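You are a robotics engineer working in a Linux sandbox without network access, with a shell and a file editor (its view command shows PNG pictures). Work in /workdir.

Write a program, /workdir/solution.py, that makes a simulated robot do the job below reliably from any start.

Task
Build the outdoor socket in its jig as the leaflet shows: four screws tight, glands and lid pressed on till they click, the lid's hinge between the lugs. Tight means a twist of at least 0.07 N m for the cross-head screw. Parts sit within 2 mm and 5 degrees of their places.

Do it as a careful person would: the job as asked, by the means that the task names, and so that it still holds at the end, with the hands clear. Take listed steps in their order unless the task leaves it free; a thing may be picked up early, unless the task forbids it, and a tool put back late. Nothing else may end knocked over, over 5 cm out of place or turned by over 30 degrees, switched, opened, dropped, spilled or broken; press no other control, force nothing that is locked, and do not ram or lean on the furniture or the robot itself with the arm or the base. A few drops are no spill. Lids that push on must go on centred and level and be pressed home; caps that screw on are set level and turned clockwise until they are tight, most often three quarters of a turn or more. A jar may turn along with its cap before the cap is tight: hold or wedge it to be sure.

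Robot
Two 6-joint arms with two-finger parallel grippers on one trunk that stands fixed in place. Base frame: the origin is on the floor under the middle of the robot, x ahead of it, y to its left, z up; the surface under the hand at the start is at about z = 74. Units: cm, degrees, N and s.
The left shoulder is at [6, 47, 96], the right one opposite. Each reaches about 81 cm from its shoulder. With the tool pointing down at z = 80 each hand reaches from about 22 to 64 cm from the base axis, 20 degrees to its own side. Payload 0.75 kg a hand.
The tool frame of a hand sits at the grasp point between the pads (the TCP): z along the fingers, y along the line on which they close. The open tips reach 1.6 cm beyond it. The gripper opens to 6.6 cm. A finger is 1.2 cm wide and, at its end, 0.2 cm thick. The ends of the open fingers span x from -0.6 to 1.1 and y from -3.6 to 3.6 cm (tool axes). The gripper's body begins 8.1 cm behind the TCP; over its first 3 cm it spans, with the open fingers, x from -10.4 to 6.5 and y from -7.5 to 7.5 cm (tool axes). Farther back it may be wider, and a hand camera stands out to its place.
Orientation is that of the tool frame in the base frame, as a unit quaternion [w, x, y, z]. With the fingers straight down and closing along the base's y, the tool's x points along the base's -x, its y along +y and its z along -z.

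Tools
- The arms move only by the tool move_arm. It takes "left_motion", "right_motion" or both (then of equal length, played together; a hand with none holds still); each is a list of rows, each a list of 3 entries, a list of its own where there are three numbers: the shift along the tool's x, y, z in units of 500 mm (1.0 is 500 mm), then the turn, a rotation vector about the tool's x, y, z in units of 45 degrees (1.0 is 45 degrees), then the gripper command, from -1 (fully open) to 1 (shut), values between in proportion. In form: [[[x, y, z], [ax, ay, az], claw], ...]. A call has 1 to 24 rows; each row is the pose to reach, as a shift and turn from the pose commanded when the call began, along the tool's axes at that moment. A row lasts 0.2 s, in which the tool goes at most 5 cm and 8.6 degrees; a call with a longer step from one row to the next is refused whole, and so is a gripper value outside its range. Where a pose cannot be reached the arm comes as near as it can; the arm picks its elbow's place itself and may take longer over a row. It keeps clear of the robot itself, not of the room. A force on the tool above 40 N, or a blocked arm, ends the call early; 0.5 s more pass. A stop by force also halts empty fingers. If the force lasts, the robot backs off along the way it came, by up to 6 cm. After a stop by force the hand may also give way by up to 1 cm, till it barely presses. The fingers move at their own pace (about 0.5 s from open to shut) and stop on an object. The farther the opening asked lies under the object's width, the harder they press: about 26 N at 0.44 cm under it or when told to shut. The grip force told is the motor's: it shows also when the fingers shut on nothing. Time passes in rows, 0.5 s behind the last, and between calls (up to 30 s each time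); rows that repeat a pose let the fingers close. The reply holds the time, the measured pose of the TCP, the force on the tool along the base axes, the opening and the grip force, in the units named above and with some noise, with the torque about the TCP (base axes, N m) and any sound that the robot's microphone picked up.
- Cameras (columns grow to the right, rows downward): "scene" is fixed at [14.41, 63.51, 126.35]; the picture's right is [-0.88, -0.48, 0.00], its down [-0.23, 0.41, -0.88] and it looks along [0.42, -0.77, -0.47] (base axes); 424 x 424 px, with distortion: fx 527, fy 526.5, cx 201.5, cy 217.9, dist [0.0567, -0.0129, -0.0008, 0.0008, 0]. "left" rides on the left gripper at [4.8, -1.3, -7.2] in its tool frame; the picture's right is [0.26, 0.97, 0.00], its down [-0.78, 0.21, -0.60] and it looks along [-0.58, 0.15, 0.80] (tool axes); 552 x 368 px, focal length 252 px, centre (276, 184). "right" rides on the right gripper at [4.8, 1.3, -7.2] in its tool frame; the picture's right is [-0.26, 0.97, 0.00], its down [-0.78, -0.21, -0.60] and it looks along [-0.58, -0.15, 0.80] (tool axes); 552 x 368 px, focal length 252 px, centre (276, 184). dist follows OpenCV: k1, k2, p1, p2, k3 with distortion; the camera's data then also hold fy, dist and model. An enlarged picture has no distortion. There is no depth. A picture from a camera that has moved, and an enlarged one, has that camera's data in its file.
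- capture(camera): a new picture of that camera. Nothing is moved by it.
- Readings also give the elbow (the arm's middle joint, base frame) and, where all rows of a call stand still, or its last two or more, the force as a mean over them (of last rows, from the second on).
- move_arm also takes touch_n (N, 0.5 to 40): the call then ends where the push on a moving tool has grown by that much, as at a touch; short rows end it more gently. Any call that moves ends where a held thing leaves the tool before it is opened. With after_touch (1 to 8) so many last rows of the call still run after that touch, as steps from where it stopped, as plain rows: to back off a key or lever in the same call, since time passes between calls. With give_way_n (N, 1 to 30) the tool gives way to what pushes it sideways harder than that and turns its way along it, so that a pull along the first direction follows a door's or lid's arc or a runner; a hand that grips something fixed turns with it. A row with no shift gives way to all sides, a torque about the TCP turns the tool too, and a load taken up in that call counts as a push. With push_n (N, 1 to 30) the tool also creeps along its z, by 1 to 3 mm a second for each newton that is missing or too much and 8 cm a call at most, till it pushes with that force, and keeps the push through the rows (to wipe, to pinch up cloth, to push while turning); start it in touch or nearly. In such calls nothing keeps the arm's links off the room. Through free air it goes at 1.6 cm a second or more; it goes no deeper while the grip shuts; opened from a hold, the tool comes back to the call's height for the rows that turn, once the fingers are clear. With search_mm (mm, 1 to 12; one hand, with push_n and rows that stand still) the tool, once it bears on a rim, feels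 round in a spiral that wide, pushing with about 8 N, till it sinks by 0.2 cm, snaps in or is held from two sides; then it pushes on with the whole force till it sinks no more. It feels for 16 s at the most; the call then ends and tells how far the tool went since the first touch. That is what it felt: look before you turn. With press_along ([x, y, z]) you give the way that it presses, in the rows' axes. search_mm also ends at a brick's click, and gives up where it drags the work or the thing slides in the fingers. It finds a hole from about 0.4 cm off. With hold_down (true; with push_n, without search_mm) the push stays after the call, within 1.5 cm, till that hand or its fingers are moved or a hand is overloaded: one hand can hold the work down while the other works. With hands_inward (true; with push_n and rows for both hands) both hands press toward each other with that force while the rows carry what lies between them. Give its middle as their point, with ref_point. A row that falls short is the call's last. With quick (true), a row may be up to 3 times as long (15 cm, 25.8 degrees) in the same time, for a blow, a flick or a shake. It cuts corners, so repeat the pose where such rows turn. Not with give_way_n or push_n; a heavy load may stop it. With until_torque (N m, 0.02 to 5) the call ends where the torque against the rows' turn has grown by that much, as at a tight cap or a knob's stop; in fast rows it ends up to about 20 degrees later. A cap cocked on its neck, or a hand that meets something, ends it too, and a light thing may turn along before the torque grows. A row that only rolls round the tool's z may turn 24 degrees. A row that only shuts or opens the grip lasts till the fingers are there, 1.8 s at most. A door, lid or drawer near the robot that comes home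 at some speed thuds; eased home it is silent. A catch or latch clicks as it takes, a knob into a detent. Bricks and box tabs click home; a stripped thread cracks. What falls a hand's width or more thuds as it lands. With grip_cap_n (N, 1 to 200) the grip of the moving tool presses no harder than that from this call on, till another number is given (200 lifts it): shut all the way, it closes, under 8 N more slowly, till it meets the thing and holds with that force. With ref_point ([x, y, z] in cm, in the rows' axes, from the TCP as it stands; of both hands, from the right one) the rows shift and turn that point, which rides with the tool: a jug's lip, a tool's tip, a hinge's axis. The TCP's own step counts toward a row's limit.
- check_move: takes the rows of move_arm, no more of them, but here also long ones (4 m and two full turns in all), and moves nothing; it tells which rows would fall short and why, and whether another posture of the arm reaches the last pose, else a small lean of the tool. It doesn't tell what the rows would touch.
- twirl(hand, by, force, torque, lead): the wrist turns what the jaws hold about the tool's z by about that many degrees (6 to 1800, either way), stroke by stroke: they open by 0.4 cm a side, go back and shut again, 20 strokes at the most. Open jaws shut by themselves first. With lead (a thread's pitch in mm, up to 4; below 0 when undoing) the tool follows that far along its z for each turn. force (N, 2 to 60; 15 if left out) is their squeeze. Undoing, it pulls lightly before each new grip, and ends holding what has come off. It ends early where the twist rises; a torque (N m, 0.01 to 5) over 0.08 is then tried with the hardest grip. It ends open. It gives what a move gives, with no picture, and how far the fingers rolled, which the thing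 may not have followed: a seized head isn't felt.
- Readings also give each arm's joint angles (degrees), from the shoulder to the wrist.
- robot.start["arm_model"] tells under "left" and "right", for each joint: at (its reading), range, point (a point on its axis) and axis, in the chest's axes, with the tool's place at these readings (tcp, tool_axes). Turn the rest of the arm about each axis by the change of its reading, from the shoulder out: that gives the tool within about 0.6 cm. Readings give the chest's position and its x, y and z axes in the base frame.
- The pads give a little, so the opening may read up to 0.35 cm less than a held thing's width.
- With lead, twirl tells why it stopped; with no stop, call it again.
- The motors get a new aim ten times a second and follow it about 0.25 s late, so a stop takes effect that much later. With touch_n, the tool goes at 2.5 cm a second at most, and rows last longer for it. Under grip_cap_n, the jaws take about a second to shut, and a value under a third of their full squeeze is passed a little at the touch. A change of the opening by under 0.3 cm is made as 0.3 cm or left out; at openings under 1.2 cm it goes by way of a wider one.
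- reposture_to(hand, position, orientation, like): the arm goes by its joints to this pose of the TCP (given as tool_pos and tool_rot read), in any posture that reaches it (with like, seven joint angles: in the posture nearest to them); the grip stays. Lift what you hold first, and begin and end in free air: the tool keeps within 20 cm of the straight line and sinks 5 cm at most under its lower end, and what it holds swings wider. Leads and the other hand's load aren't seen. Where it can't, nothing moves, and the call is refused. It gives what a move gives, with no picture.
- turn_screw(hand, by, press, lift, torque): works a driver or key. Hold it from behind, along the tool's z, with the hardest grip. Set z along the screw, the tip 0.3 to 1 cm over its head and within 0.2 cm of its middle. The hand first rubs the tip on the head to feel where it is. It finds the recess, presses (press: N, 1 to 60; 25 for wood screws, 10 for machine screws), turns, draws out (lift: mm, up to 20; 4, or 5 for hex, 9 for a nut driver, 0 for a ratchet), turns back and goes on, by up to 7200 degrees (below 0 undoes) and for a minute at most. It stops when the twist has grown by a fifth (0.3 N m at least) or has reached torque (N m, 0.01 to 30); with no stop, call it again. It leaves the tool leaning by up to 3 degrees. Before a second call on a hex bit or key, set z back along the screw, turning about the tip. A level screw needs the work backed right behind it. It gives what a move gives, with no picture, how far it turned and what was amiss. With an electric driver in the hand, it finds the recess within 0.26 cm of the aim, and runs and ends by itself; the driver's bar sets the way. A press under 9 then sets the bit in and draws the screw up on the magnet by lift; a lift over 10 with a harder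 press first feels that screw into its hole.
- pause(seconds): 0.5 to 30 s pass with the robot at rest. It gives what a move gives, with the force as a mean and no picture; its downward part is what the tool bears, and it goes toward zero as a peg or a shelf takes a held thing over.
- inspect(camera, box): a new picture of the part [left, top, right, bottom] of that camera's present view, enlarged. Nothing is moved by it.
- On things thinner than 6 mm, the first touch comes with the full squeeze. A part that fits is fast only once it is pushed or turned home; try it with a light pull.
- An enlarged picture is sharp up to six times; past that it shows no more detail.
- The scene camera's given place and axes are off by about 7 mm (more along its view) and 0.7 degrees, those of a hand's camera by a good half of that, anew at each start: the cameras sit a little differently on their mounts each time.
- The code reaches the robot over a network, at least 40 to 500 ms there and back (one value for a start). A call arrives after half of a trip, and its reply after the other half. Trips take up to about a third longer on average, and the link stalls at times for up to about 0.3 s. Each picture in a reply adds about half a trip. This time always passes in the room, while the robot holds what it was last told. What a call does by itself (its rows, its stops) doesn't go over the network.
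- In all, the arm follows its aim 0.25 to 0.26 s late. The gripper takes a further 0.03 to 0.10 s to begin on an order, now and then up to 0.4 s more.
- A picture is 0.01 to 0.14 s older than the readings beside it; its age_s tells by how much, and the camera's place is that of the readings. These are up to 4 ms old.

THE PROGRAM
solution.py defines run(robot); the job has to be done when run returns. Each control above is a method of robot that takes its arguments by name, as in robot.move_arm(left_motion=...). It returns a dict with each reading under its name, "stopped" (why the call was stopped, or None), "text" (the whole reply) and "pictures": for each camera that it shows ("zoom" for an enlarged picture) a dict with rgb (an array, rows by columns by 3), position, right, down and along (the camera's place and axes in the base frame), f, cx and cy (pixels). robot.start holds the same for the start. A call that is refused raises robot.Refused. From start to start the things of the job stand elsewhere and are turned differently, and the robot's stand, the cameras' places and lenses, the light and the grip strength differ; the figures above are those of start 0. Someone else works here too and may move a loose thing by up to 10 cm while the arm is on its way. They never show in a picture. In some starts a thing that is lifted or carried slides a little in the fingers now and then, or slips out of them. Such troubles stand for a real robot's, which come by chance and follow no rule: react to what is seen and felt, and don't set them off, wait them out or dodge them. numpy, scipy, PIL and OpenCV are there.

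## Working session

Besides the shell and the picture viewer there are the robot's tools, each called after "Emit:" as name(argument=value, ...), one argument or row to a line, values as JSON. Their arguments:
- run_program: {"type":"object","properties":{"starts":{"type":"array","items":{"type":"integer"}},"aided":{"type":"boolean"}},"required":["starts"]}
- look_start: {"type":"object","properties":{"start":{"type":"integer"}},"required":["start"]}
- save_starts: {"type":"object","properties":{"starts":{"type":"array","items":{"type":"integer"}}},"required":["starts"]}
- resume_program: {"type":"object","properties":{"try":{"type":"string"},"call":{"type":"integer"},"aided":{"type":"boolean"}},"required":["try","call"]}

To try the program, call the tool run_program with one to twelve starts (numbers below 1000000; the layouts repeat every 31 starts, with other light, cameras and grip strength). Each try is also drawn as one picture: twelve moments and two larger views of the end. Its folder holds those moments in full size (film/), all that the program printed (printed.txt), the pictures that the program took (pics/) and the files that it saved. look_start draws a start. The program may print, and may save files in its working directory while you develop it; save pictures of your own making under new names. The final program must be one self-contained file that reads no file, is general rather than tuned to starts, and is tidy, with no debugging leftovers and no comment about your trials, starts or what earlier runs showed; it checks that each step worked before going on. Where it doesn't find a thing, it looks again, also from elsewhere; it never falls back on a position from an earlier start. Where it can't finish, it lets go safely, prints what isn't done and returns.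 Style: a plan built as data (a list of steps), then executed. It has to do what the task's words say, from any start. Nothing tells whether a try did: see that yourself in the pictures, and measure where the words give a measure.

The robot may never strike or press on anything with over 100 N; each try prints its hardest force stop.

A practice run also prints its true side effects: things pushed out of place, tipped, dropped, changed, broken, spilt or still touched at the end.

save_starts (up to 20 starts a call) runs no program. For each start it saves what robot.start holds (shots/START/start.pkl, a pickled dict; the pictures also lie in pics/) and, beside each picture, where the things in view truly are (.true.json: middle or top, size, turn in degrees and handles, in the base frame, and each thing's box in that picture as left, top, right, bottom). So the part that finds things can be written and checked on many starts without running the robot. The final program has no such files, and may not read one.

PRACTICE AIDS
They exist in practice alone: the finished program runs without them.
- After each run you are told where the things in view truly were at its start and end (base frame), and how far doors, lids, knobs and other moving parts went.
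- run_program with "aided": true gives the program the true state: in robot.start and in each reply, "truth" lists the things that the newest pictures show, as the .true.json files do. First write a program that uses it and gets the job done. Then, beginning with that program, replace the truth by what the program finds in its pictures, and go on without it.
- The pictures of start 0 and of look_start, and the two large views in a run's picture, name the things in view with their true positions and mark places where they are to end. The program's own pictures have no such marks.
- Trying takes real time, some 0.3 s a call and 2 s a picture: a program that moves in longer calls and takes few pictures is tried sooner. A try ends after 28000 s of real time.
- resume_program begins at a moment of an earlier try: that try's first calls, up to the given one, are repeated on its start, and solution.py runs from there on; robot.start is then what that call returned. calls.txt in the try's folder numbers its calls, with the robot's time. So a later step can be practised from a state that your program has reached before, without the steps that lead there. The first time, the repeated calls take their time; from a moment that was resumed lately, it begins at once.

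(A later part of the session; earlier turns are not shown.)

```bash
cd /workdir; cat src/70_eyes.py
```

```text
# ---------------------------------------------------------------- looking

# Where a hand goes to look over the bench: side, TCP, heading and lean.
LOOKOUTS = [('right', (33, -12, 105), 0, 0), ('right', (36, -27, 106), 0, 0), ('left', (33, 12, 105), 0, 0),
            ('left', (38, 25, 104), 0, 0), ('right', (42, -8, 103), 10, 8), ('left', (46, 12, 103), -10, 8),
            ('right', (26, -14, 106), 0, -10), ('left', (25, 20, 106), 0, -10), ('left', (34, 4, 102), -30, 10),
            ('right', (34, -4, 102), 35, 10), ('right', (32, -24, 105), -25, 5), ('left', (34, 26, 104), 25, 5)]
# How a hand is held to look at one spot: its lean, and its being flipped.
STARES = [(23, True), (35, True), (10, True), (0, False), (15, False), (30, False)]
# The materials against which a thing of each colour still stands out.
CONTRASTS = {'white': ('slate', 'brown', 'blue'), 'blue': ('slate', 'brown', 'white', 'steel'),
             'dark': ('white',), 'brown': ()}


def colour_masks(rgb, table):
    """Which pixels are blue, white, dark or brown beside the table's wood."""
    c = np.log(rgb + 8)
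    c -= np.median(c[table], 0)
    cool, light, green = c[..., 2] - c[..., 0], c[..., 1], c[..., 2] - c[..., 1]
    blue = (cool > 1.0) & (green > 0.55)
    return {'blue': blue, 'white': (cool > 0.22) & (light > -0.55) & ~blue,
            'dark': (cool > 0) & (light < -0.55) & ~blue,
            'brown': (light < -0.5) & (c[..., 0] - light > 0.03) & (cool < 0.45)}


def leaflet_mask(white, far):
    """In a map of the bench: the white areas that run on far across its back, and all that is behind them."""
    labels = cv2.connectedComponents(white.astype(np.uint8))[1]
    margin = cv2.erode((white & far).astype(np.uint8), np.ones((1, 13)), borderValue=0) > 0
    return cv2.dilate(np.maximum.accumulate(np.isin(labels, labels[margin])).astype(np.uint8), np.ones((3, 3))) > 0


class Eyes(Bench):
    """Finds the things in the pictures of the hands' cameras."""

    def calibrate(self, arm):
        """Finds how the camera sits on the hand from the fingers' outline, against the brightest that was behind it."""
        data = dict(self.robot.start['pictures'][arm.side])
        for k, (_, position, heading, lean) in enumerate(look for look in LOOKOUTS if look[0] == arm.side):
            self.travel(arm, pose(position, pointing(heading, lean)))
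            data['rgb'] = np.maximum(data['rgb'], self.snap(arm).rgb)
            fit = refine(Picture(data), make_fingers(OPEN), inv(arm.camera), prior=spread(0.6, 1.0, 0.6, 0.6),
                         widths=(14, 10, 7, 4, 2, 1, 0.8), spacing=2)
            print('  calib', arm.side, fit.score, untwist(inv(arm.camera) @ inv(fit.T)))  # DEV
            if fit.score > 0.95 - 0.04 * k and norm(rotvec(fit.T @ arm.camera)) < 2:
                arm.camera = inv(fit.T)
                return
        raise Trouble('the %s fingers do not show clearly' % arm.side)

    def snap(self, arm, points=None, margin=0.5):
        """A new picture, enlarged on these points."""
        box = np.r_[0, 0, arm.lens.size]
        if points is not None:
            C = apply(inv(arm.T @ arm.camera), points)
            u = np.clip(arm.lens.pixels(C), 0, arm.lens.size)
            half = (u.max(0) - u.min(0)) / 2 + margin * arm.lens.f / max(C[:, 2].mean(), 3)
            half = np.clip((half / arm.lens.size).max(), 1 / 12, 0.5) * arm.lens.size
            middle = np.clip((u.max(0) + u.min(0)) / 2, half, arm.lens.size - half)
            box = np.r_[middle - half, middle + half]
        return Picture(self.robot.inspect(camera=arm.side, box=[int(round(v)) for v in box])['pictures']['zoom'])

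    def around(self, arm, thing, T):
        """The shapes that may hide a thing at T or lie behind it, in the camera's frame."""
        view = inv(arm.T @ arm.camera)
        shapes = [(make_fingers(round(arm.width, 2)), inv(arm.camera))]
        sight = apply(view @ T, thing.shape.centre)
        back = pose(view[:3, :3].T @ unit(sight) * 0.5 * (thing is self.hole))     # its own flange does not hide a hole
        things = [(t, back @ t.T) for t in self.placed(*(t for t, _ in thing.holds))]
        for t, place in things + [(a.held, a.T @ a.grip) for a in self.arms if a.held]:
            centre = apply(view @ place, t.shape.centre)
            spans = np.degrees(t.radius / norm(centre) + thing.radius / norm(sight))
            if t is not thing and angle_between(centre, sight) < 1.2 * spans:
                shapes.append((t.shape, view @ place))
        return shapes

    def match(self, arm, pic, thing, guesses, reach, prior, look=None):
        """The pose within `reach` of one of the guesses that suits the picture best, in the camera's frame."""
        view = inv(arm.T @ arm.camera)
        scale = pic.f / max(apply(view @ guesses[0], thing.shape.centre)[2], 3)
        grain = float(np.clip(0.03 * thing.radius * scale, 1, 6))
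        fine = max(0.028 * scale, 1.2)
        others = self.around(arm, thing, guesses[0])
        look = look or (LYING_SCREW if thing.shape is SCREW and abs(guesses[0][2, 2]) < 0.5 else thing.look)
        starts = [(view @ T, view @ T) for T in guesses]
        width = max(0.6 * reach * scale, 2)
        if width > 2.5 * grain or len(guesses) > 3:
            starts = sweep(pic, look, [T for T, _ in starts], reach * scale, others, grain, keep=3)
            width = 2.2 * grain
        widths = np.geomspace(width, max(0.6 * grain, 1), 3)
        fits = [(refine(pic, look, T, others, prior, mean, widths), mean) for T, mean in starts]
        if not fits:
            return Fit(view @ guesses[0])
        best, mean = max(fits, key=lambda f: f[0].score * f[0].count / (f[0].count + 15))
        best = refine(pic, look, best.T, others, prior, mean, (max(0.35 * grain, fine), fine), spacing=3)
        if len(guesses) > 1 and best.score > 0.4:
            quarters = [best.T @ turned(Z * a) for a in range(0, thing.period, 90)]
            best = max([refine(pic, look, T, others, prior, T, (2 * fine, fine), 3) for T in quarters],
                       key=lambda f: f.evidence, default=best)
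        whole = pic.pixels(apply(best.T, thing.spots))
        hidden = cast(others, pic.rays(whole))[0] < apply(best.T, thing.shape.centre)[2] - thing.radius
        best.shown, best.merit = np.mean(pic.holds(whole) & ~hidden), max(best.evidence, 0) / (thing.radius * scale)
        return best

    @staticmethod
    def play(thing, slack, turn):
        """Covariance of a thing's pose, if it may have slid by `slack` and turned by `turn`."""
        sway = 0.1 if thing.fixed else 6 if thing.askew else 1
        return inv(spread(slack / 2 + 0.01, 0.04 * sway, 0.4 * sway, turn / 2 + 0.05, thing.up))

    def anchor(self, arm, thing, fit):
        """Corrects the arm by what is known of a thing's pose, and a loose thing's pose by the arm.

        Gives False if a fixed thing is seen where it cannot be.
        """
        seen, noise = arm.camera @ fit.T, inv(fit.info + 1e-4 * np.eye(6))
        now, eye = arm.T @ seen, (arm.T @ arm.camera)[:3, 3]
        if not thing.period:                   # screws and holes are too small to show their distance but roughly
            open_height = (thing.fallen or thing.askew) and not (thing.fixed or thing.tumbled) and norm(seen[:3, 3]) < 8
            height = now[2, 3] if open_height and abs(now[2, 3] - thing.T[2, 3]) > 0.3 else thing.T[2, 3]
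            place = eye + (now[:3, 3] - eye) * (height - eye[2]) / (now[2, 3] - eye[2])
            thing.put(pose(place, levelled(now, thing.up) if thing.tumbled else thing.T))
            return True
        if thing.fixed:
            agrees = arm.correct(seen, noise, thing.T, self.play(thing, 0, 0)) is not None
            if not agrees:
                arm.forget()
            return agrees
        known = levelled(pose(np.r_[now[:2, 3], thing.T[2, 3]], now), thing.up)
        likeliest = arm.correct(seen, noise, known, self.play(thing, 40, 100))
        thing.put(now if likeliest is None else likeliest)
        return True

    def locate(self, arm, thing, slack=0.0, turn=0.0):
        """Looks at a thing that should lie within `slack` cm and `turn` degrees of where it is thought to."""
        arm.age()
        doubt = arm.doubt(thing.T)
        reach = 3 * blur(doubt) + slack
        pic = self.snap(arm, apply(thing.T, thing.look.points), reach + 0.2)
        yaws = np.arange(-(turn // 8), turn // 8 + 1) * 8 if thing.period or thing.tumbled else [0]
        prior = inv(3 * doubt + self.play(thing, slack, turn))
        if thing.tumbled and not thing.period:
            prior += spread(np.inf, 0.05, np.inf, np.inf, thing.up)
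        fit = self.match(arm, pic, thing, thing.spun(thing.T, yaws), reach, prior)
        enough = min(0.36 + 0.08 * reach + (not thing.fixed), thing.sure)
        return fit.score >= enough and fit.count >= 35 and self.anchor(arm, thing, fit)

    def regard(self, arm, slack=0.1, turn=1.0):
        """Looks how the part lies in the fingers."""
        thing, T = arm.held, arm.T @ arm.grip
        pic = self.snap(arm, apply(T, thing.focus), 0.7)
        fit = self.match(arm, pic, thing, [T], 2 * slack, spread(slack, slack, turn, turn))
        if fit.score < SURE + 0.05:
            moved = self.match(arm, pic, thing, [T], 0.8, spread(0.4, 0.4, 8, 8))
            between_fingers = abs(apply(arm.camera @ moved.T @ inv(arm.grip), TIP)[1]) < 0.25
            if between_fingers and moved.evidence > fit.evidence + 0.08 * fit.count:
                fit = moved
        found = fit.score > SURE and fit.count > 40
        if found:
            arm.grip = arm.camera @ fit.T
        return found

    def regard_screw(self, arm):
        """Looks whether the held screw has swung about its head.  Gives its angle to the vertical."""
        screw, T = arm.held, arm.T @ arm.grip
        head = apply(T, -0.2 * Z)
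        swings = [pose(head, rot(arm.T[:3, 1] * angle)) @ pose(-head) @ T for angle in range(-90, 91, 15)]
        pic = self.snap(arm, np.vstack([apply(swung, screw.spots) for swung in swings]))
        fits = [self.match(arm, pic, screw, [swung], 0.25, spread(0.12, 0.12, 6, 6)) for swung in swings]
        fit = max(fits, key=lambda f: f.evidence * (1.3 if f is fits[len(fits) // 2] else 1))
        print('  swing %.2f n%d ev %.0f tilt %.0f' % (fit.score, fit.count, fit.evidence, angle_between((arm.T @ arm.camera @ fit.T)[:3, 2], Z)))  # DEV
        if fit.score > SURE + 0.05 and fit.count > 100:        # little of it may show past the fingers
            arm.grip = arm.camera @ fit.T
        return angle_between((arm.T @ arm.grip)[:3, 2], Z)

    def ground(self, places, thing):
        """The height at which a thing would come to lie at each of these places."""
        eye = np.array([45, 0, 1000.0])
        below = [(t.shape, pose(-eye) @ t.T) for t in (self.jig, self.stand, self.block, self.box, self.insert)
                 if t in self.placed(thing)]
        return eye[2] + (TABLE - eye[2]) * np.minimum(cast(below, at_height(places, TABLE) - eye)[0], 1)

    def spots(self, arm, pic, thing):
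        """Places on the bench where the picture has a patch of the thing's colour and size."""
        view, cell = inv(arm.T @ arm.camera), 0.5
        grid = np.stack(np.meshgrid(np.arange(20, BACK, cell), np.arange(-60, 60, cell), indexing='ij'), -1)

        def pixels(z):
            return pic.pixels(apply(view, np.dstack([grid, np.broadcast_to(z, grid.shape[:2])])))

        rays = pic.rays(np.mgrid[2:pic.size[1]:4, 2:pic.size[0]:4].reshape(2, -1).T[:, ::-1])
        _, material, owner = cast([(make_fingers(round(arm.width, 2)), inv(arm.camera))] +
                                  [(t.shape, view @ t.T) for t in self.placed(thing) if t.colour], rays)
        hidden = (owner >= 0) & ~np.isin(material, [MATERIAL[m] for m in CONTRASTS[thing.colour] if thing.fallen])
        hidden = cv2.dilate(hidden.reshape((pic.size[1] + 1) // 4, -1).astype(np.uint8), np.ones((3, 3)))
        hidden = cv2.resize(hidden, tuple(pic.size), interpolation=cv2.INTER_NEAREST) > 0
        u = pixels(TABLE)
        u = u[pic.holds(u)].astype(int)
        u = u[~hidden[u[:, 1], u[:, 0]]]
        if len(u) < 50:
            return []
        mask = colour_masks(pic.smooth, (u[:, 1], u[:, 0]))[thing.colour] & ~hidden
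        if thing.fallen:
            body, base = apply(thing.rests[0], thing.shape.points), self.ground(grid.reshape(-1, 2), thing)
        else:
            body, base = thing.shape.solids[0].points, np.full(grid.size // 2, thing.height)
        base = base.reshape(grid.shape[:2])
        u = pixels(base + body[:, 2].mean()).astype(np.float32)
        top = cv2.remap(mask.astype(np.float32), u[..., 0], u[..., 1], cv2.INTER_LINEAR)
        if thing.fallen and thing.colour == 'white' and thing is not self.box:
            top[leaflet_mask(top > 0.4, grid[..., 0] > 58) | (np.abs(grid[..., 1] - self.jig.T[1, 3]) > SIDE)] = 0
        size = np.sqrt(np.prod(np.ptp(body[:, :2], axis=0))) / cell
        top = cv2.morphologyEx(top, cv2.MORPH_CLOSE, np.ones((int(min(size, 10)) | 1,) * 2), borderValue=0)
        patch = cv2.GaussianBlur(top, (0, 0), 0.35 * size) - 0.8 * cv2.GaussianBlur(top, (0, 0), 0.9 * size)
        if thing.fallen:
            patch /= 1 + (norm(grid - thing.last_seen[:2], axis=2) / 25) ** 2
        found = []
        while len(found) < 5 and patch.max() > (0.05 if thing.fallen else 0.09):
            best = np.unravel_index(patch.argmax(), patch.shape)
            patch[norm(grid - grid[best], axis=2) < max(size * cell, 2)] = 0
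            found.append(flat(*grid[best], base[best]))
        return found

    def likely(self, arm, pic, thing):
        """Poses at which a wide picture may show the thing, the best first."""
        fits = [self.match(arm, pic, thing, thing.facings(T, 12), 1 + 0.4 * thing.radius, spread(3, 1.5, 3, 10))
                for T in self.spots(arm, pic, thing)]
        fits = sorted((f for f in fits if f.shown > 0.6 and f.score > 0.4), key=lambda f: -f.score)
        return [arm.T @ arm.camera @ f.T for f in fits[:2]]

    def discover(self, arm, pic, thing):
        """Looks for a thing in a wide picture, and makes sure of it in an enlarged one."""
        for T in self.likely(arm, pic, thing):
            close = self.snap(arm, apply(T, thing.shape.points), 1.2)
            prior = inv(3 * arm.doubt(T) + inv(spread(3, 3, 1, 10)))
            fit = self.match(arm, close, thing, thing.facings(T, 10), 1.0, prior)
            seen = arm.T @ arm.camera @ fit.T
            upright = angle_between(seen[:3, 2], Z) < 10 and abs(seen[2, 3] - thing.height) < 3.5
            if fit.score > SURE and fit.shown > 0.6 and upright:
                fit.T = fit.T @ turned(Z * (wrap(yaw_of(seen), thing.period) - yaw_of(seen)))
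                thing.T = pose(Z * thing.height)
                if thing is self.jig:
                    self.square_up(arm, fit)
                else:
                    self.anchor(arm, thing, fit)
                return

    def leaning(self, arm, pic, thing, poses, reach):
        """The best fit for a thing that hangs askew on something, and so lies higher than in one of these poses."""
        def askew(T):
            middle = apply(T, thing.shape.centre)
            sight = middle - (arm.T @ arm.camera)[:3, 3]
            return [pose(middle + sight / sight[2] * 0.4 * thing.radius, rot(np.r_[tilt, 0])) @ pose(-middle) @ F
                    for tilt in np.vstack([ring(15, 6), ring(32, 10)]) for F in thing.facings(T, 18)]

        prior = spread(2, 2, 12, 12)
        fit = max((self.match(arm, pic, thing, askew(T), reach, prior) for T in poses), key=lambda f: f.evidence)
        if thing is not self.box:
            return fit
        seen, centre = arm.T @ arm.camera @ fit.T, thing.shape.centre          # its outline is nearly that of a cube
        sides = [seen @ pose(centre, R) @ pose(-centre) for R in Rotation.create_group('O').as_matrix()]
        return max([fit, *(self.match(arm, pic, thing, [T], 0.6, prior) for T in sides)], key=lambda f: f.evidence)

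    def lying(self, arm, thing, spot, rests):
        """Looks how a thing lies near a spot.  Gives the best fit, and its rest among these unless it is askew."""
        def clear(fit):
            return fit.evidence > 0.42 * fit.count and fit.shown > 0.6 and fit.merit > 1.2 * thing.clarity

        reach = 1 + 0.3 * thing.radius
        pic = self.snap(arm, apply(spot, prism(ring(thing.radius, 8), 0, thing.radius)), reach)
        fits = [(self.match(arm, pic, thing, thing.facings(spot @ rest, 12), reach,
                            spread(2, thing.radius ** 2 / 20, 1.5, 10, rest[2, :3])), rest) for rest in rests]
        fit, rest = max(fits, key=lambda f: f[0].evidence)
        beside = self.room(np.array([[*spot[:2, 3], TABLE + 1, 0]]), self.placed(), False) < 0.8 * thing.radius
        if (beside or thing.losses > 2) and not clear(fit):
            askew = self.leaning(arm, pic, thing, [spot @ rest for rest in rests], reach)
            if clear(askew) and askew.evidence > fit.evidence + 0.05 * askew.count:
                return askew, None
        return fit, rest

    def credit(self, arm, thing, T):
        """How far to believe a sighting at T: not if it is a like thing or a bolt, less if it has misled before."""
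        def behind(point, other):
            return norm(np.cross(unit(apply(T, point) - eye), other - eye)) < 0.6 * thing.radius

        eye, centre = (arm.T @ arm.camera)[:3, 3], thing.shape.centre
        if any(behind(p, apply(t.T, p)) for t in self.placed() if t.shape is thing.shape for p in (0 * Z, centre)):
            return 0.0
        if thing not in self.screws:
            return 1.0
        bolts = apply(self.jig.T, at_height(BOLT * np.array(CORNERS), 0.1))
        return 0.7 ** sum(behind(centre, p) for p in thing.blanks) * all(not behind(0 * Z, p) for p in bolts)

    def supported(self, arm, thing, T):
        """The pose T moved along the line of sight to where the thing bears on something."""
        def gap(distance):
            points = apply(T, thing.skin) + distance * sight
            return self.room(np.c_[points, np.zeros(len(points))], self.placed(thing))

        sight = unit((T - arm.T @ arm.camera)[:3, 3])
        distances = np.arange(-3, 3, 0.1)
        sunk = np.array([gap(d) < -0.1 for d in distances])
        return pose(sight * min(distances[1:][sunk[1:] & ~sunk[:-1]], key=abs, default=0)) @ T

    def recover(self, arm, pic, thing):
        """Looks for a part that may have fallen on any of its sides, on top of something or into its seat.

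        If it does not show well enough, gives the place that is worth a better look, if any.
        """
        def middle(fit):
            return apply(arm.T @ arm.camera @ fit.T, thing.shape.centre)

        seat, thing.askew = self.jig.T @ thing.seat, True
        spots = [(spot, thing.rests + thing.sunk) for spot in self.spots(arm, pic, thing)]
        mouth = pose(seat[:3, 3] + 0.6 * seat[:3, 2] * (1, 1, 0))
        if norm((seat[:3, 3] - thing.last_seen)[:2]) < 10:
            spots.insert(1, (mouth, [pose(R=seat)]))
        best, rest = Fit(np.eye(4)), None
        for spot, rests in spots:
            fit, found = self.lying(arm, thing, spot, rests)
            fit.merit *= self.credit(arm, thing, arm.T @ arm.camera @ fit.T)
            if fit.merit > best.merit:
                best, rest = fit, None if spot is mouth else found
            if best.merit > 2 * thing.clarity:
                break
        if best.merit < 1.2 * thing.sure or best.shown < 0.6:
            return middle(best) if best.merit > 0.5 * thing.sure else None
        thing.T = seen = arm.T @ arm.camera @ best.T
        if rest is not None:
            rest = max(thing.alike(rest), key=lambda alike: alike[2, :3] @ seen[2, :3])
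            floors = TABLE, *self.ground(thing.middle[None, :2], thing)
            height = min(floors, key=lambda z: abs(z + rest[2, 3] - seen[2, 3]))
            thing.T = pose(Z * height) @ rest
            self.anchor(arm, thing, best)
        elif thing in self.screws:
            thing.T = self.supported(arm, thing, seen)
        return None

    def viewpoints(self, point, distance):
        """Arms with postures from which their cameras look down on a point from different sides, the steepest first."""
        found, best = [], []
        for arm, (lean, flipped), heading in itertools.product(self.arms, STARES, range(-60, 91, 30)):
            R = pointing(heading * arm.sign, lean) @ rot(Z * 180 * flipped)
            sight = R @ arm.camera[:3, :3] @ unit(np.array([0, -0.25, 1]))
            q = arm.solve(pose(point - distance * sight - R @ arm.camera[:3, 3], R), spare=5)
            if q is not None and not arm.held and self.room(self.balls(arm, q, OPEN), self.placed()) > 2.5:
                found.append((angle_between(sight, -Z) + 0.1 * arm.apart(q, arm.q), sight, arm, q))
        for view in sorted(found, key=lambda f: f[0]):
            if all(angle_between(view[1], other[1]) > 20 for other in best):
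                best.append(view)
        return [view[2:] for view in best[:2]]

    def search(self, things):
        """Looks for these things from one place after another, first where they were last, till all are found."""
        def lost():
            return [t for t in things if t.T is None]

        places = [t.last_seen for t in lost() if t.last_seen is not None]
        views = [view for place in places for view in self.viewpoints(place, 26)]
        views += [(getattr(self, side), pose(position, pointing(heading, lean)))
                  for side, position, heading, lean in LOOKOUTS]
        while views and lost():
            arm, view = views.pop(0)
            if not arm.held and arm.claw > -1:
                self.open_hand(arm, OPEN)
            try:
                self.travel(arm, view)
            except NoWay:
                continue
            arm.age()
            if self.jig.fixed and self.in_view(arm, self.jig, arm.T) > 0.45:
                self.locate(arm, self.jig)
            pic = self.snap(arm)
            for thing in (t for t in things if t.T is None):
                hint = (self.recover if thing.fallen else self.discover)(arm, pic, thing)
                if hint is not None and len(places) < 5 and all(norm(hint - place) > 4 for place in places[1:]):
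                    places.append(hint)
                    views[:0] = self.viewpoints(hint, 19)
        for thing in lost():
            thing.fallen = bool(thing.rests) and thing.last_seen is not None
            thing.losses, thing.blanks = thing.losses + 1, []
        if lost():
            raise Missing('could not find the ' + ', the '.join(t.name for t in lost()))

    def review(self, parts):
        """Looks over the bench with the fixed camera.  Gives those of the loose parts that have left their places."""
        pic, moved = Picture(self.robot.capture(camera='scene')['pictures']['scene']), []
        view = inv(pic.T)
        u = pic.pixels(apply(view, at_height(RELAYS, TABLE)))
        masks = colour_masks(pic.smooth, tuple(u[pic.holds(u)].astype(int).T[::-1]))
        bare = ~(masks['blue'] | masks['white'] | masks['dark'])
        for part in parts:
            outline = cv2.convexHull(pic.pixels(apply(view @ part.T, part.shape.points)).astype(np.int32))
            window = cv2.fillConvexPoly(np.zeros(bare.shape, np.uint8), outline, 1)
            shown = masks[part.colour] & (cv2.dilate(window, np.ones((21, 21))) > 0)
            print('  review', part.name, window.sum(), shown.sum(), None if part.patch is None else (part.patch.sum(), bare[part.patch].mean().round(2)))  # DEV
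            if part.patch is not None and bare[part.patch].mean() > 0.35:
                part.lose()
                moved.append(part)
            elif shown.sum() > 0.25 * window.sum():
                part.patch = shown
        return moved

    def square_up(self, arm, fit):
        """Takes the jig, which is bolted square to the bench, as the measure of all places and directions."""
        seen, self.jig.fixed = arm.camera @ fit.T, True
        square = flat(*(arm.T @ seen)[:2, 3], PLATE)
        found = arm.correct(seen, inv(fit.info), square, self.play(self.jig, 40, 0), np.inf)
        self.jig.T = flat(*found[:2, 3], PLATE)

    @staticmethod
    def in_view(arm, thing, tool):
        """The share of a thing that the camera sees past the fingers and what they hold, with the tool at that pose."""
        points = apply(inv(tool @ arm.camera) @ thing.T, thing.spots)
        shapes = [(make_fingers(round(arm.width, 2)), inv(arm.camera))]
        shapes += [(arm.held.shape, inv(arm.camera) @ arm.grip)] if arm.held else []
        return np.mean(arm.lens.holds(arm.lens.pixels(points)) & (cast(shapes, points)[2] < 0))
```

```bash
cd /workdir; cat src/60_cell.py src/88_plan.py src/90_run.py
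```

```text
# ---------------------------------------------------------------- the bench

LEANS = (0, 8, 15, 22, 29, 36, 44, 52)
RELAYS = [(x, y) for x in (29, 32, 35, 38, 41, 44) for y in range(-18, 19, 3)]     # places that both hands reach
SURE = 0.62      # share of its outline that a thing must show


class Thing:
    """Something on the bench.  `height` is that of its origin where it is first found.

    It looks the same again after a turn by `period`; 0 stands for any turn.
    `tumbles` are the turns into the poses in which it may lie after a fall; `sunk` are poses in a hole of the stand.
    `patch` is where the fixed camera last saw it; `blanks` are places where it was thought to be and then lost.
    """

    def __init__(self, name, shape, height, colour=None, period=360, tumbles=()):
        self.name, self.shape, self.height = name, shape, height
        self.colour, self.period = colour, period
        self.radius = norm(shape.points - shape.centre, axis=1).max()
        self.T = self.last_seen = self.patch = None
        self.fixed = self.fallen = self.askew = False
        self.pad, self.focus, self.sunk = 0.0, shape.points, []
        self.clarity, self.losses, self.blanks = SURE, 0, []
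        self.hold([])
        self.skin = np.vstack([np.linspace(s.a, s.b, 9).reshape(-1, 3) for s in shape.solids])
        self.spots = self.skin[np.unique((self.skin / min(1.5, self.radius / 2)).round(), axis=0, return_index=True)[1]]
        self.rests = [self.resting(turn) for turn in tumbles]

    def resting(self, turn):
        """Its pose when it is turned so and lies on the ground with its middle over the origin."""
        R = rot(turn)
        return pose(-np.r_[R[:2] @ self.shape.centre, (self.shape.points @ R[2]).min()], R)

    @property
    def sure(self):
        """The share of its outline that it must show: less each time that it is lost."""
        return max(self.clarity * 0.85 ** self.losses, 0.32)

    @property
    def middle(self):
        return apply(self.T, self.shape.centre)

    @property
    def up(self):
        """The vertical in the thing's own axes."""
        return self.T[2, :3]

    @property
    def tumbled(self):
        return self.up[2] < 0.9

    @property
    def heights(self):
        return apply(self.T, self.shape.points)[:, 2]

    def spun(self, T, angles):
        """The pose T turned about the vertical through the thing's middle."""
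        return [T @ pose(self.shape.centre, rot(T[2, :3] * a)) @ pose(-self.shape.centre) for a in angles]

    def facings(self, T, step):
        """The pose T turned about the vertical in all the ways that look different."""
        return self.spun(T, np.arange(0, (self.period or 1) if abs(T[2, 2]) > 0.9 else 360, step))

    def hold(self, pairs):
        """Notes the things that come with this one, each with its place; it is known by their looks too."""
        self.holds = pairs
        self.look = Shape(self.shape.solids + [s.moved(place) for t, place in pairs for s in t.shape.solids],
                          self.shape.marks + [m.moved(place) for t, place in pairs for m in t.shape.marks])

    def put(self, T):
        """Notes where the thing lies, and with it all that comes with it."""
        self.T = T
        for thing, place in self.holds:
            thing.T = None if T is None else T @ place

    def lose(self, fallen=False):
        self.last_seen, self.fixed, self.patch = np.r_[self.middle[:2], TABLE + 1], False, None
        self.fallen |= fallen and bool(self.rests)
        self.losses, self.blanks = self.losses + 1, self.blanks + [self.middle] * (not fallen)
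        self.put(None)


class Grip:
    """A way to hold a part: the fingers' ends meet it at height z, `ahead` and `aside` of its axis.

    The fingers come with `opening`.  At the seat they let go with `loose`, from `drop` above it.
    In a `rough` grip the part may turn till it is `least` wide.
    """

    def __init__(self, width, opening, z, heading, lean, flipped, ahead, aside, cost):
        R = pointing(heading, lean) @ rot(Z * 180 * flipped)
        self.T = pose(rot(Z * heading) @ (ahead, aside, z) - R @ TIP, R)
        self.width, self.opening, self.flipped = width, opening, flipped
        self.loose, self.drop, self.drop_cost = opening, 0.0, 0.0
        self.least, self.rough = max(width - 0.5, width / 2), False
        self.cost = cost + lean / 60 + 0.12 * ahead


def grips(width, opening, z, headings, leans, aheads=(0,), asides=(0,), plain=0.0, cost=0.0):
    """All of these grips.  `plain` is the further cost of a hand whose camera is on the robot's side."""
    return [Grip(width, opening, z, heading, lean, flipped, ahead, aside, cost + (not flipped) * plain)
            for heading in headings for lean in leans for flipped in (True, False) for ahead in aheads
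            for aside in asides if ahead <= lean / 9]


def past(solids, ways):
    """The grips whose fingers keep off these solids of the part while they shut."""
    shape = Shape(solids)
    return [g for g in ways if all(shape.distance(apply(g.T, hand_cloud(opening, 1)[:, :3])).min() > 0.3
                                   for opening in (g.width, (g.width + g.opening) / 2, g.opening))]


class Part(Thing):
    """A part of the socket.  `seat` is its place in the jig; it comes there along its axis from `lift` away.

    `waists` are heights on its axis about which it may be pinched from any side, the second when it has toppled.
    """

    def __init__(self, name, shape, height, colour, period, tumbles, seat, lift, ways, waists, squeeze=200, gap=0.15):
        super().__init__(name, shape, height, colour, period, tumbles)
        self.seat, self.lift, self.grips, self.waists, self.squeeze, self.gap = seat, lift, ways, waists, squeeze, gap
        self.round = shape in (GLAND, SCREW)
        self.misfit = (0.2, 0.25, 3.0)         # how far it may seem off its seat: across, in height and turned
        self.span = 6.0                        # a pinch wider than this is a poor hold
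        self.chance = np.random.default_rng(0)

    def alike(self, T):
        """The poses that are as good as T."""
        return [T @ turned(Z * a) for a in np.arange(0, 360, 7.5 if self.round else self.period)]

    def ease(self, play, drops=(0.0,), gap=0.12, cost=0.0):
        """Has the fingers open by no more than `play` at the seat, and stop where they are still `gap` off the box."""
        for grip in self.grips:
            grip.loose = grip.width + play
            cloud = apply(grip.T, np.vstack([hand_cloud(w, 1)[:, :3] for w in (grip.width, grip.loose)]))
            grip.drop = next((d for d in drops if BOX.distance(apply(self.seat, cloud + Z * d)).min() > gap), drops[-1])
            grip.drop_cost = cost * (grip.drop ** 2 - drops[0] ** 2)

    def pinches(self, waist):
        """Grips on whatever stands out most at a waist as the part lies now.  They only serve to move it."""
        axis = min(self.T[:3, :3].T, key=lambda a: abs(a[2]))
        frame = inv(self.T) @ flat(*apply(self.T, Z * waist), math.degrees(math.atan2(axis[1], axis[0])))
        points, found = apply(inv(frame), self.skin), []
        for lean, flipped in itertools.product(LEANS[::2] + LEANS[-1:], (True, False)):
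            z, ahead, sides = max(points[:, 2].min() + 0.1 + lean / 130, -0.15), min(lean / 80, 0.4), []
            for heading in range(0, 360, 15):
                x, y, depth = apply(inv(Grip(0, 0, z, heading, lean, flipped, ahead, 0, 0).T), points).T
                back = TIP[2] - depth
                caught = (back > -0.08) & (x > -0.25 - 0.36 * back) & (x < 1.0 + 0.205 * back)
                sides.append([(y * s * (-1) ** flipped - 0.1 * np.maximum(back, 0))[caught].max() for s in (1, -1)])
            widths = np.sum(sides, 1)
            for k in np.nonzero(widths < OPEN - 0.22)[0]:
                aside = (sides[k][0] - sides[k][1]) / 2
                grip = Grip(widths[k], min(widths[k] + 1.2, OPEN), z, 15 * k, lean, flipped, ahead, aside, 1)
                grip.T = frame @ grip.T
                grip.rough = bool(k % 6 or widths[k] > min(widths[k - 1], widths[k + 1]) + 0.05)
                if grip.rough or self.round:
                    grip.least = max(widths.min() - 1.5, 0.2)
                    grip.cost += grip.rough + 0.7 * (widths[k] - widths.min())
                grip.cost += 4 * max(widths[k] - self.span, 0)
                grip.cost += self.chance.uniform(0, 0.5)       # so that others get their turn
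                found.append(grip)
        return found


@functools.lru_cache(maxsize=32)
def hand_cloud(opening, sign):
    """Balls (x, y, z, radius) that cover the gripper, in the tool's frame."""
    balls = []
    for back in np.r_[0:4.6:0.3, 5, 5.8, 7]:
        xs = np.linspace(max(-0.11 - 0.36 * back, -2.8), 0.86 + 0.205 * back + 0.8 * (back > 4.6), 3)
        ys = np.linspace(min(0.1 * back, 0.6), min(0.23 + 0.432 * back, 2.7), 2 + (back > 1.5))
        balls += [(x, s * (opening / 2 + y), 1.6 - back, 0) for x in xs for s in (-1, 1) for y in ys]
    balls += [(x, y, z, 0.8) for x in (-1.6, 2.4) for y in np.linspace(-7, 7, 11) for z in (-7.4, -8.8)]
    balls += [(x, y, z, 1.0)
              for x, z in ((-6, -8.9), (-7.9, -8.9), (-9.7, -8.9), (-10.6, -10.6), (-10, -12.8), (-7, -12.8))
              for y in (-2, 0, 2)]
    balls += [(-1, 0, z, 4.2) for z in (-11.5, -14.5, -17.5, -20)] + [(5, 1.3 * sign, -7.7, 2.0)]
    return np.array(balls)


class Bench:
    """The two arms among the things, and how they get about without touching any."""

    def __init__(self, robot):
        self.robot = robot
        self.left, self.right = self.arms = Arm(robot, 'left'), Arm(robot, 'right')
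        sides, around = (0, 90, 180, 270), range(0, 360, 10)
        faces = [0 * X, 90 * X, 90 * Y, 180 * X]
        self.jig = Thing('jig', JIG, PLATE, 'dark', 90)
        self.stand = Thing('stand', STAND, TABLE + 1.3, 'brown')
        self.driver = Thing('electric driver', DRIVER, TABLE + 0.6, 'blue')
        self.driver.pad, self.driver.lift = 0.4, BORE_DEPTH + 1
        self.driver.focus = DRIVER.points[DRIVER.points[:, 2] < 12]
        self.block = Thing('tool block', BLOCK, TABLE + 7)
        self.bore = Thing('hole in the tool block', BORE, TABLE + 7, period=0)
        self.hole = Thing('screw hole', SCREW_HOLE, PLATE + FLANGE, period=0)
        self.rest = Thing('gasket rest', REST, TABLE + 1.3)
        self.rest.pad = 0.15
        self.box = Part('box', BOX, TABLE, 'white', 180, faces, np.eye(4), 7.2,
                        grips(6.0, OPEN, 3.9, sides, LEANS, (0, 0.8), plain=0.6) +
                        grips(6.0, OPEN, 4.3, sides, (29, 33, 36, 40), (0.8, 1.2), plain=0.6, cost=0.5),
                        (3.8, 1.2), gap=0.1)
        self.strip = Part('terminal strip', STRIP, TABLE, 'white', 180, faces, pose(Z * 0.3), 6.5,
                          grips(1.5, 2.8, 1.17, (0, 180), LEANS + (12, 18, 25), (0, 0.7, 1.0, 1.3), plain=0.3) +
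                          grips(3.4, 4.6, 0.6, (90, 270), LEANS, cost=1.0), (0.9,), gap=0.0)
        nut = [g for z, cost in ((0.6, 0), (0.72, 0.6), (0.84, 1.6))
               for g in grips(2.28, 3.0, z, (0,), (30, 37, 44, 51, 58, 64), (0.13,), cost=cost)]
        self.glands = [Part(side + ' gland', GLAND, TABLE + 1.3, 'white', 60, np.outer((0, 69, 91, 136, 180), X),
                            pose((0, 3 * s, GLAND_HEIGHT), rot(X * -90 * s)), 2.2, nut, (0.6,), gap=0.05)
                       for side, s in (('right', -1), ('left', 1))]
        self.gasket = Part('gasket', GASKET, TABLE + 1.3, 'dark', 90, faces[:1], pose(Z * BOX_HEIGHT), 2.5,
                           grips(0.42, 1.5, -0.15, sides, LEANS, asides=(-2.8, 2.8), plain=0.3), (), 10)
        self.insert = Part('insert', INSERT, TABLE + 2.9, 'blue', 360,
                           [0 * X, 71 * X, -71 * X, 71 * Y, -71 * Y, 180 * X], pose(Z * (BOX_HEIGHT + 0.2)), 4.8,
                           past(INSERT.solids[-2:], grips(4.62, 5.8, 0.75, around, LEANS, plain=0.3)), (1.0, -0.7))
        self.lid = Part('lid', LID, TABLE, 'blue', 360, [0 * X, 180 * X, 70 * Y, -70 * Y], pose(Z * FLANGE), 3.0,
                        past(LID.solids[1:], grips(5.3, OPEN, 0.35, around, LEANS, plain=0.3)), (0.55,), gap=0.0)
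        head = [g for z, cost in ((-0.4, 0), (-0.3, 0.8))
                for g in grips(0.9, 1.6, z, (0,), LEANS[1:], cost=cost) if not g.flipped]
        self.screws = [Part('screw %d' % (k + 1), SCREW, TABLE + 2.2, 'white', 0, [81 * X],
                            pose((HOLE * sx, HOLE * sy, FLANGE + 0.8)), 2.6, head, (-0.3, -1.4), gap=0.02)
                       for k, (sx, sy) in enumerate([(1, 1), (1, -1), (-1, 1), (-1, -1)])]
        self.strip.ease(0.45, np.arange(0.65, 4, 0.05), 0.1, cost=2)
        self.gasket.ease(1.0, np.arange(0.2, 1, 0.05), cost=8)
        self.glands[0].ease(0.35)
        self.screws[0].ease(0.4, (0.4,))
        self.driver.clarity, self.hole.clarity, self.strip.misfit = 0.5, 0.42, (0.25, 0.2, 4)
        self.lid.span, self.lid.misfit = 5.4, (0.25, 0.4, 9)
        for screw in self.screws:
            screw.clarity, screw.misfit = 0.4, (0.25, 0.3, 20)
        self.stand.hold([(t, pose(p)) for t, p in zip(self.glands + self.screws, GLAND_PLACES + SCREW_PLACES)])
        for part, place in self.stand.holds:
            part.sunk = [pose(Z * place[2, 3])]
        self.driver.hold([(self.block, pose(Z * BORE_DEPTH))])
        self.bore.holds = [(self.block, np.eye(4))]
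        self.gasket.hold([(self.rest, np.eye(4))])
        self.things = [self.jig, self.stand, self.driver, self.box, self.insert, self.lid, self.gasket, self.strip,
                       *self.glands, *self.screws, self.block, self.rest]

    def other(self, arm):
        return self.left if arm is self.right else self.right

    def holder(self, thing):
        return next((arm for arm in self.arms if arm.held is thing), None)

    def placed(self, *but):
        """The things that are known to lie somewhere."""
        return [t for t in self.things if t.T is not None and t not in but and not self.holder(t)]

    @staticmethod
    def balls(arm, q, opening, carried=True):
        T, (_, _, elbow, wrist, _, _), _ = arm.true_links(q)
        cloud = hand_cloud(round(opening, 1), arm.sign)
        parts = [np.c_[apply(T, cloud[:, :3]), cloud[:, 3]], np.c_[np.linspace(wrist, elbow, 7)[1:], np.full(6, 4.5)]]
        if carried and arm.held:
            parts.append(np.c_[apply(T @ arm.grip, arm.held.spots), np.full(len(arm.held.spots), 0.3)])
        return np.vstack(parts)

    @staticmethod
    def room(balls, obstacles, tips=True):
        """The least gap between the balls and the table, the back of the bench, the trunk or an obstacle."""
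        P, r = balls[:, :3], balls[:, 3]
        low = P[:, 2] - TABLE - r + (not tips) * (r == 0) * 5
        back, trunk = BACK + 0.3 * (P[:, 2] - TABLE) - P[:, 0] - r, (P[:, ::2] - TRUNK).max(1) - r
        gap = min(low.min(), back.min(), trunk.min(), 5.0)
        for thing in obstacles:
            near = norm(P - thing.middle, axis=1) < thing.radius + thing.pad + r + max(gap, 0)
            if near.any():
                gap = min(gap, (thing.shape.distance(apply(inv(thing.T), P[near])) - r[near]).min() - thing.pad)
        return gap

    def crowding(self, arm, path, margin, limit):
        """By how much the arm comes nearer to anything than `margin` (less at both ends); counted up to `limit`."""
        obstacles = self.placed()
        other = self.other(arm)
        theirs = cKDTree(self.balls(other, other.q, other.width)[:, :3])

        def gap(q):
            balls = self.balls(arm, q, arm.width)
            return min(self.room(balls, obstacles), (theirs.query(balls[::4, :3])[0] - balls[::4, 3]).min() - 6)

        ends = [(q, gap(q)) for q in (path[0], path[-1])]
        worst = 0.0
        for q in path[1:-1:3] + path[2:-1:3] + path[3:-1:3]:
            worst = max(worst, min([margin] + [g - 0.25 + 0.08 * np.abs(q - end).max() for end, g in ends]) - gap(q))
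            if worst > limit:
                break
        return worst

    @staticmethod
    def leg(start, end):
        """Joint angles from one posture to another.  The forearm does not roll while the wrist is nearly straight."""
        count = int(np.abs((end - start) * (1, 1, 0.7, 0.4, 0.4, 0.3)).max() / 1.6) + 1
        path = np.linspace(start, end, count + 1)[1:]
        share = np.cumsum(np.clip(np.abs(path[:, 4]) - 12, 0.01, 12))
        path[:, 3::2] = start[3::2] + np.outer(share / share[-1], (end - start)[3::2])
        return list(path)

    def paths(self, arm, goal, margin):
        """Paths of joint angles to a posture: those with room to spare, and after them the least narrow ones."""
        narrow, limit = [], 0.5
        for route in self.routes(arm, goal):
            if any(q is None for q in route):
                continue
            path = [arm.q]
            for q in route:
                path += self.leg(path[-1], q)
            lack = self.crowding(arm, path, margin, limit)
            if lack == 0:
                yield path
            elif lack < limit:
                narrow, limit = [path] + narrow, lack
        yield from narrow

    def exits(self, arm, q):
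        """Postures a short straight way off this one, first those that have most room on the way."""
        T, obstacles, found = arm.tool(q), self.placed(), []
        compass = unit(np.array([w for w in itertools.product((0, -1, 1), (0, -1, 1), (1, 0)) if any(w)]))
        for way in [-T[:3, 2], *compass]:
            stops = [(arm.solve if way[2] < 1 else arm.nearest)(pose(way * d) @ T, q) for d in (0.6, 1.2, 2.5, 4)]
            if all(p is not None and np.abs(p - q).max() < 45 for p in stops):
                gaps = [min(self.room(self.balls(arm, p, arm.width), obstacles), 2.5) for p in stops]
                found.append((np.dot(gaps, (4, 2, 1, 1)) + 0.3 * way[2], stops[-1]))
        return [p for _, p in sorted(found, key=lambda f: -f[0])] or [q]

    def routes(self, arm, goal):
        """Ways to a posture, the plainest first: each is a list of postures to pass."""
        def raised(q, reach):
            T = arm.tool(q)
            inward = unit((arm.shoulder - T[:3, 3]) * (1, 1, 0))
            return arm.solve(pose((Z * draw.uniform(0, 1) + inward * draw.uniform(0, 0.7)) * reach) @ T, q)

        yield [goal]
        ends, draw = [self.exits(arm, q) for q in (arm.q, goal)], np.random.default_rng(0)
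        yield [ends[0][0], ends[1][0], goal]
        for k in range(400):
            first, last = (exits[min(draw.geometric(0.5), len(exits)) - 1] for exits in ends)
            middle = [raised(q, min(4 + k / 3, 22)) for q in (first, last)]
            if k > 50 and k % 2:
                via = (first + last) / 2 + draw.normal(size=6) * (15, 15, 15, 35, 25, 35) - (0, 18, 0, 0, 0, 0)
                middle.insert(1, np.clip(via, JOINT_LOW + 5, JOINT_HIGH - 5))
            yield [first, *middle, last, goal]

    def travel(self, arm, T, *onward, margin=2.0):
        """Takes the hand through free air to a posture, or to a pose from which it can go `onward` to others."""
        way = [T] if np.ndim(T) == 1 else arm.through([T, *onward])
        if way is None:
            raise NoWay('the %s arm does not reach where it should' % arm.side)
        other = self.other(arm)
        passed = np.linspace(arm.T, arm.tool(way[0]), 6)[1:, :3, 3]
        if norm(passed - other.T[:3, 3], axis=1).min() < 32:
            self.park(other)
        self.transit(arm, way[0], margin)

    def transit(self, arm, goal, margin):
        for path in itertools.islice(self.paths(arm, goal, margin), 12):
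            if arm.allowed(path[1:]):
                stopped = arm.follow(path[1:2] + path[2:-3:2] + path[max(len(path) - 3, 2):], rest=2)
                if stopped:
                    raise Trouble('the %s arm was stopped on its way: %s' % (arm.side, stopped))
                return
        raise NoWay('there is no free way for the %s arm' % arm.side)

    def open_hand(self, arm, opening):
        """Sets the opening of an empty hand, after backing off from whatever its fingers would meet."""
        for _ in range(3):
            if self.room(self.balls(arm, arm.q, opening), self.placed()) < 0.3:
                arm.follow(self.leg(arm.q, self.exits(arm, arm.q)[0]), rest=2)
        arm.jaws(opening)

    def parking(self, arm):
        return pose((28, -30 * arm.sign, 106), pointing(20 * arm.sign, 5))

    def park(self, arm):
        """Takes a hand out of the other's way."""
        T = self.parking(arm)
        if norm(arm.off(T)) > 4:
            self.transit(arm, arm.solve(T), 2.0)


# ---------------------------------------------------------------- the plan

def make_plan(job):
    """The steps in the leaflet's order: what each is for, its method and that method's arguments."""
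    return [
        ('see how the cameras sit', job.calibrate_cameras),
        ('find the jig and see how the arms read', job.calibrate_arms),
        ('find the parts and the driver', job.survey),
        ('set the box into the jig', job.fit, job.box, job.seat_box),
        ('lay the terminal strip into its pocket', job.place_strip),
        *[('press in the ' + gland.name, job.press_in, gland) for gland in job.glands],
        ('lay the gasket on the box', job.fit, job.gasket, job.seat_gasket),
        ('set the insert on the gasket', job.fit, job.insert, job.seat_insert),
        *[('stand %s in its hole' % screw.name, job.fit, screw, job.seat_screw) for screw in job.screws],
        *[('drive %s tight' % job.screws[k].name, job.drive, job.screws[k]) for k in (0, 3, 1, 2)],
        ('put the driver back', job.stow_driver),
        ('press the lid on', job.fit, job.lid, job.seat_lid),
        ('take the hands clear', job.clear_hands),
    ]


def attempt(job, task, step, arguments):
    """Does a step, and again if it goes wrong.  Tells whether it worked in the end."""
    for _ in range(10):
        try:
            step(*arguments)
            return True
        except (Trouble, job.robot.Refused) as trouble:
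            print('Trying to %s: %s' % (task, trouble))
    return False


def run(robot):
    job = Job(robot)
    plan = make_plan(job)
    for number, (task, step, *arguments) in enumerate(plan):
        if not attempt(job, task, step, arguments):
            job.give_up()
            print('Not done: ' + '; '.join(left[0] for left in plan[number:]))
            return
    print('The socket is built.')
```

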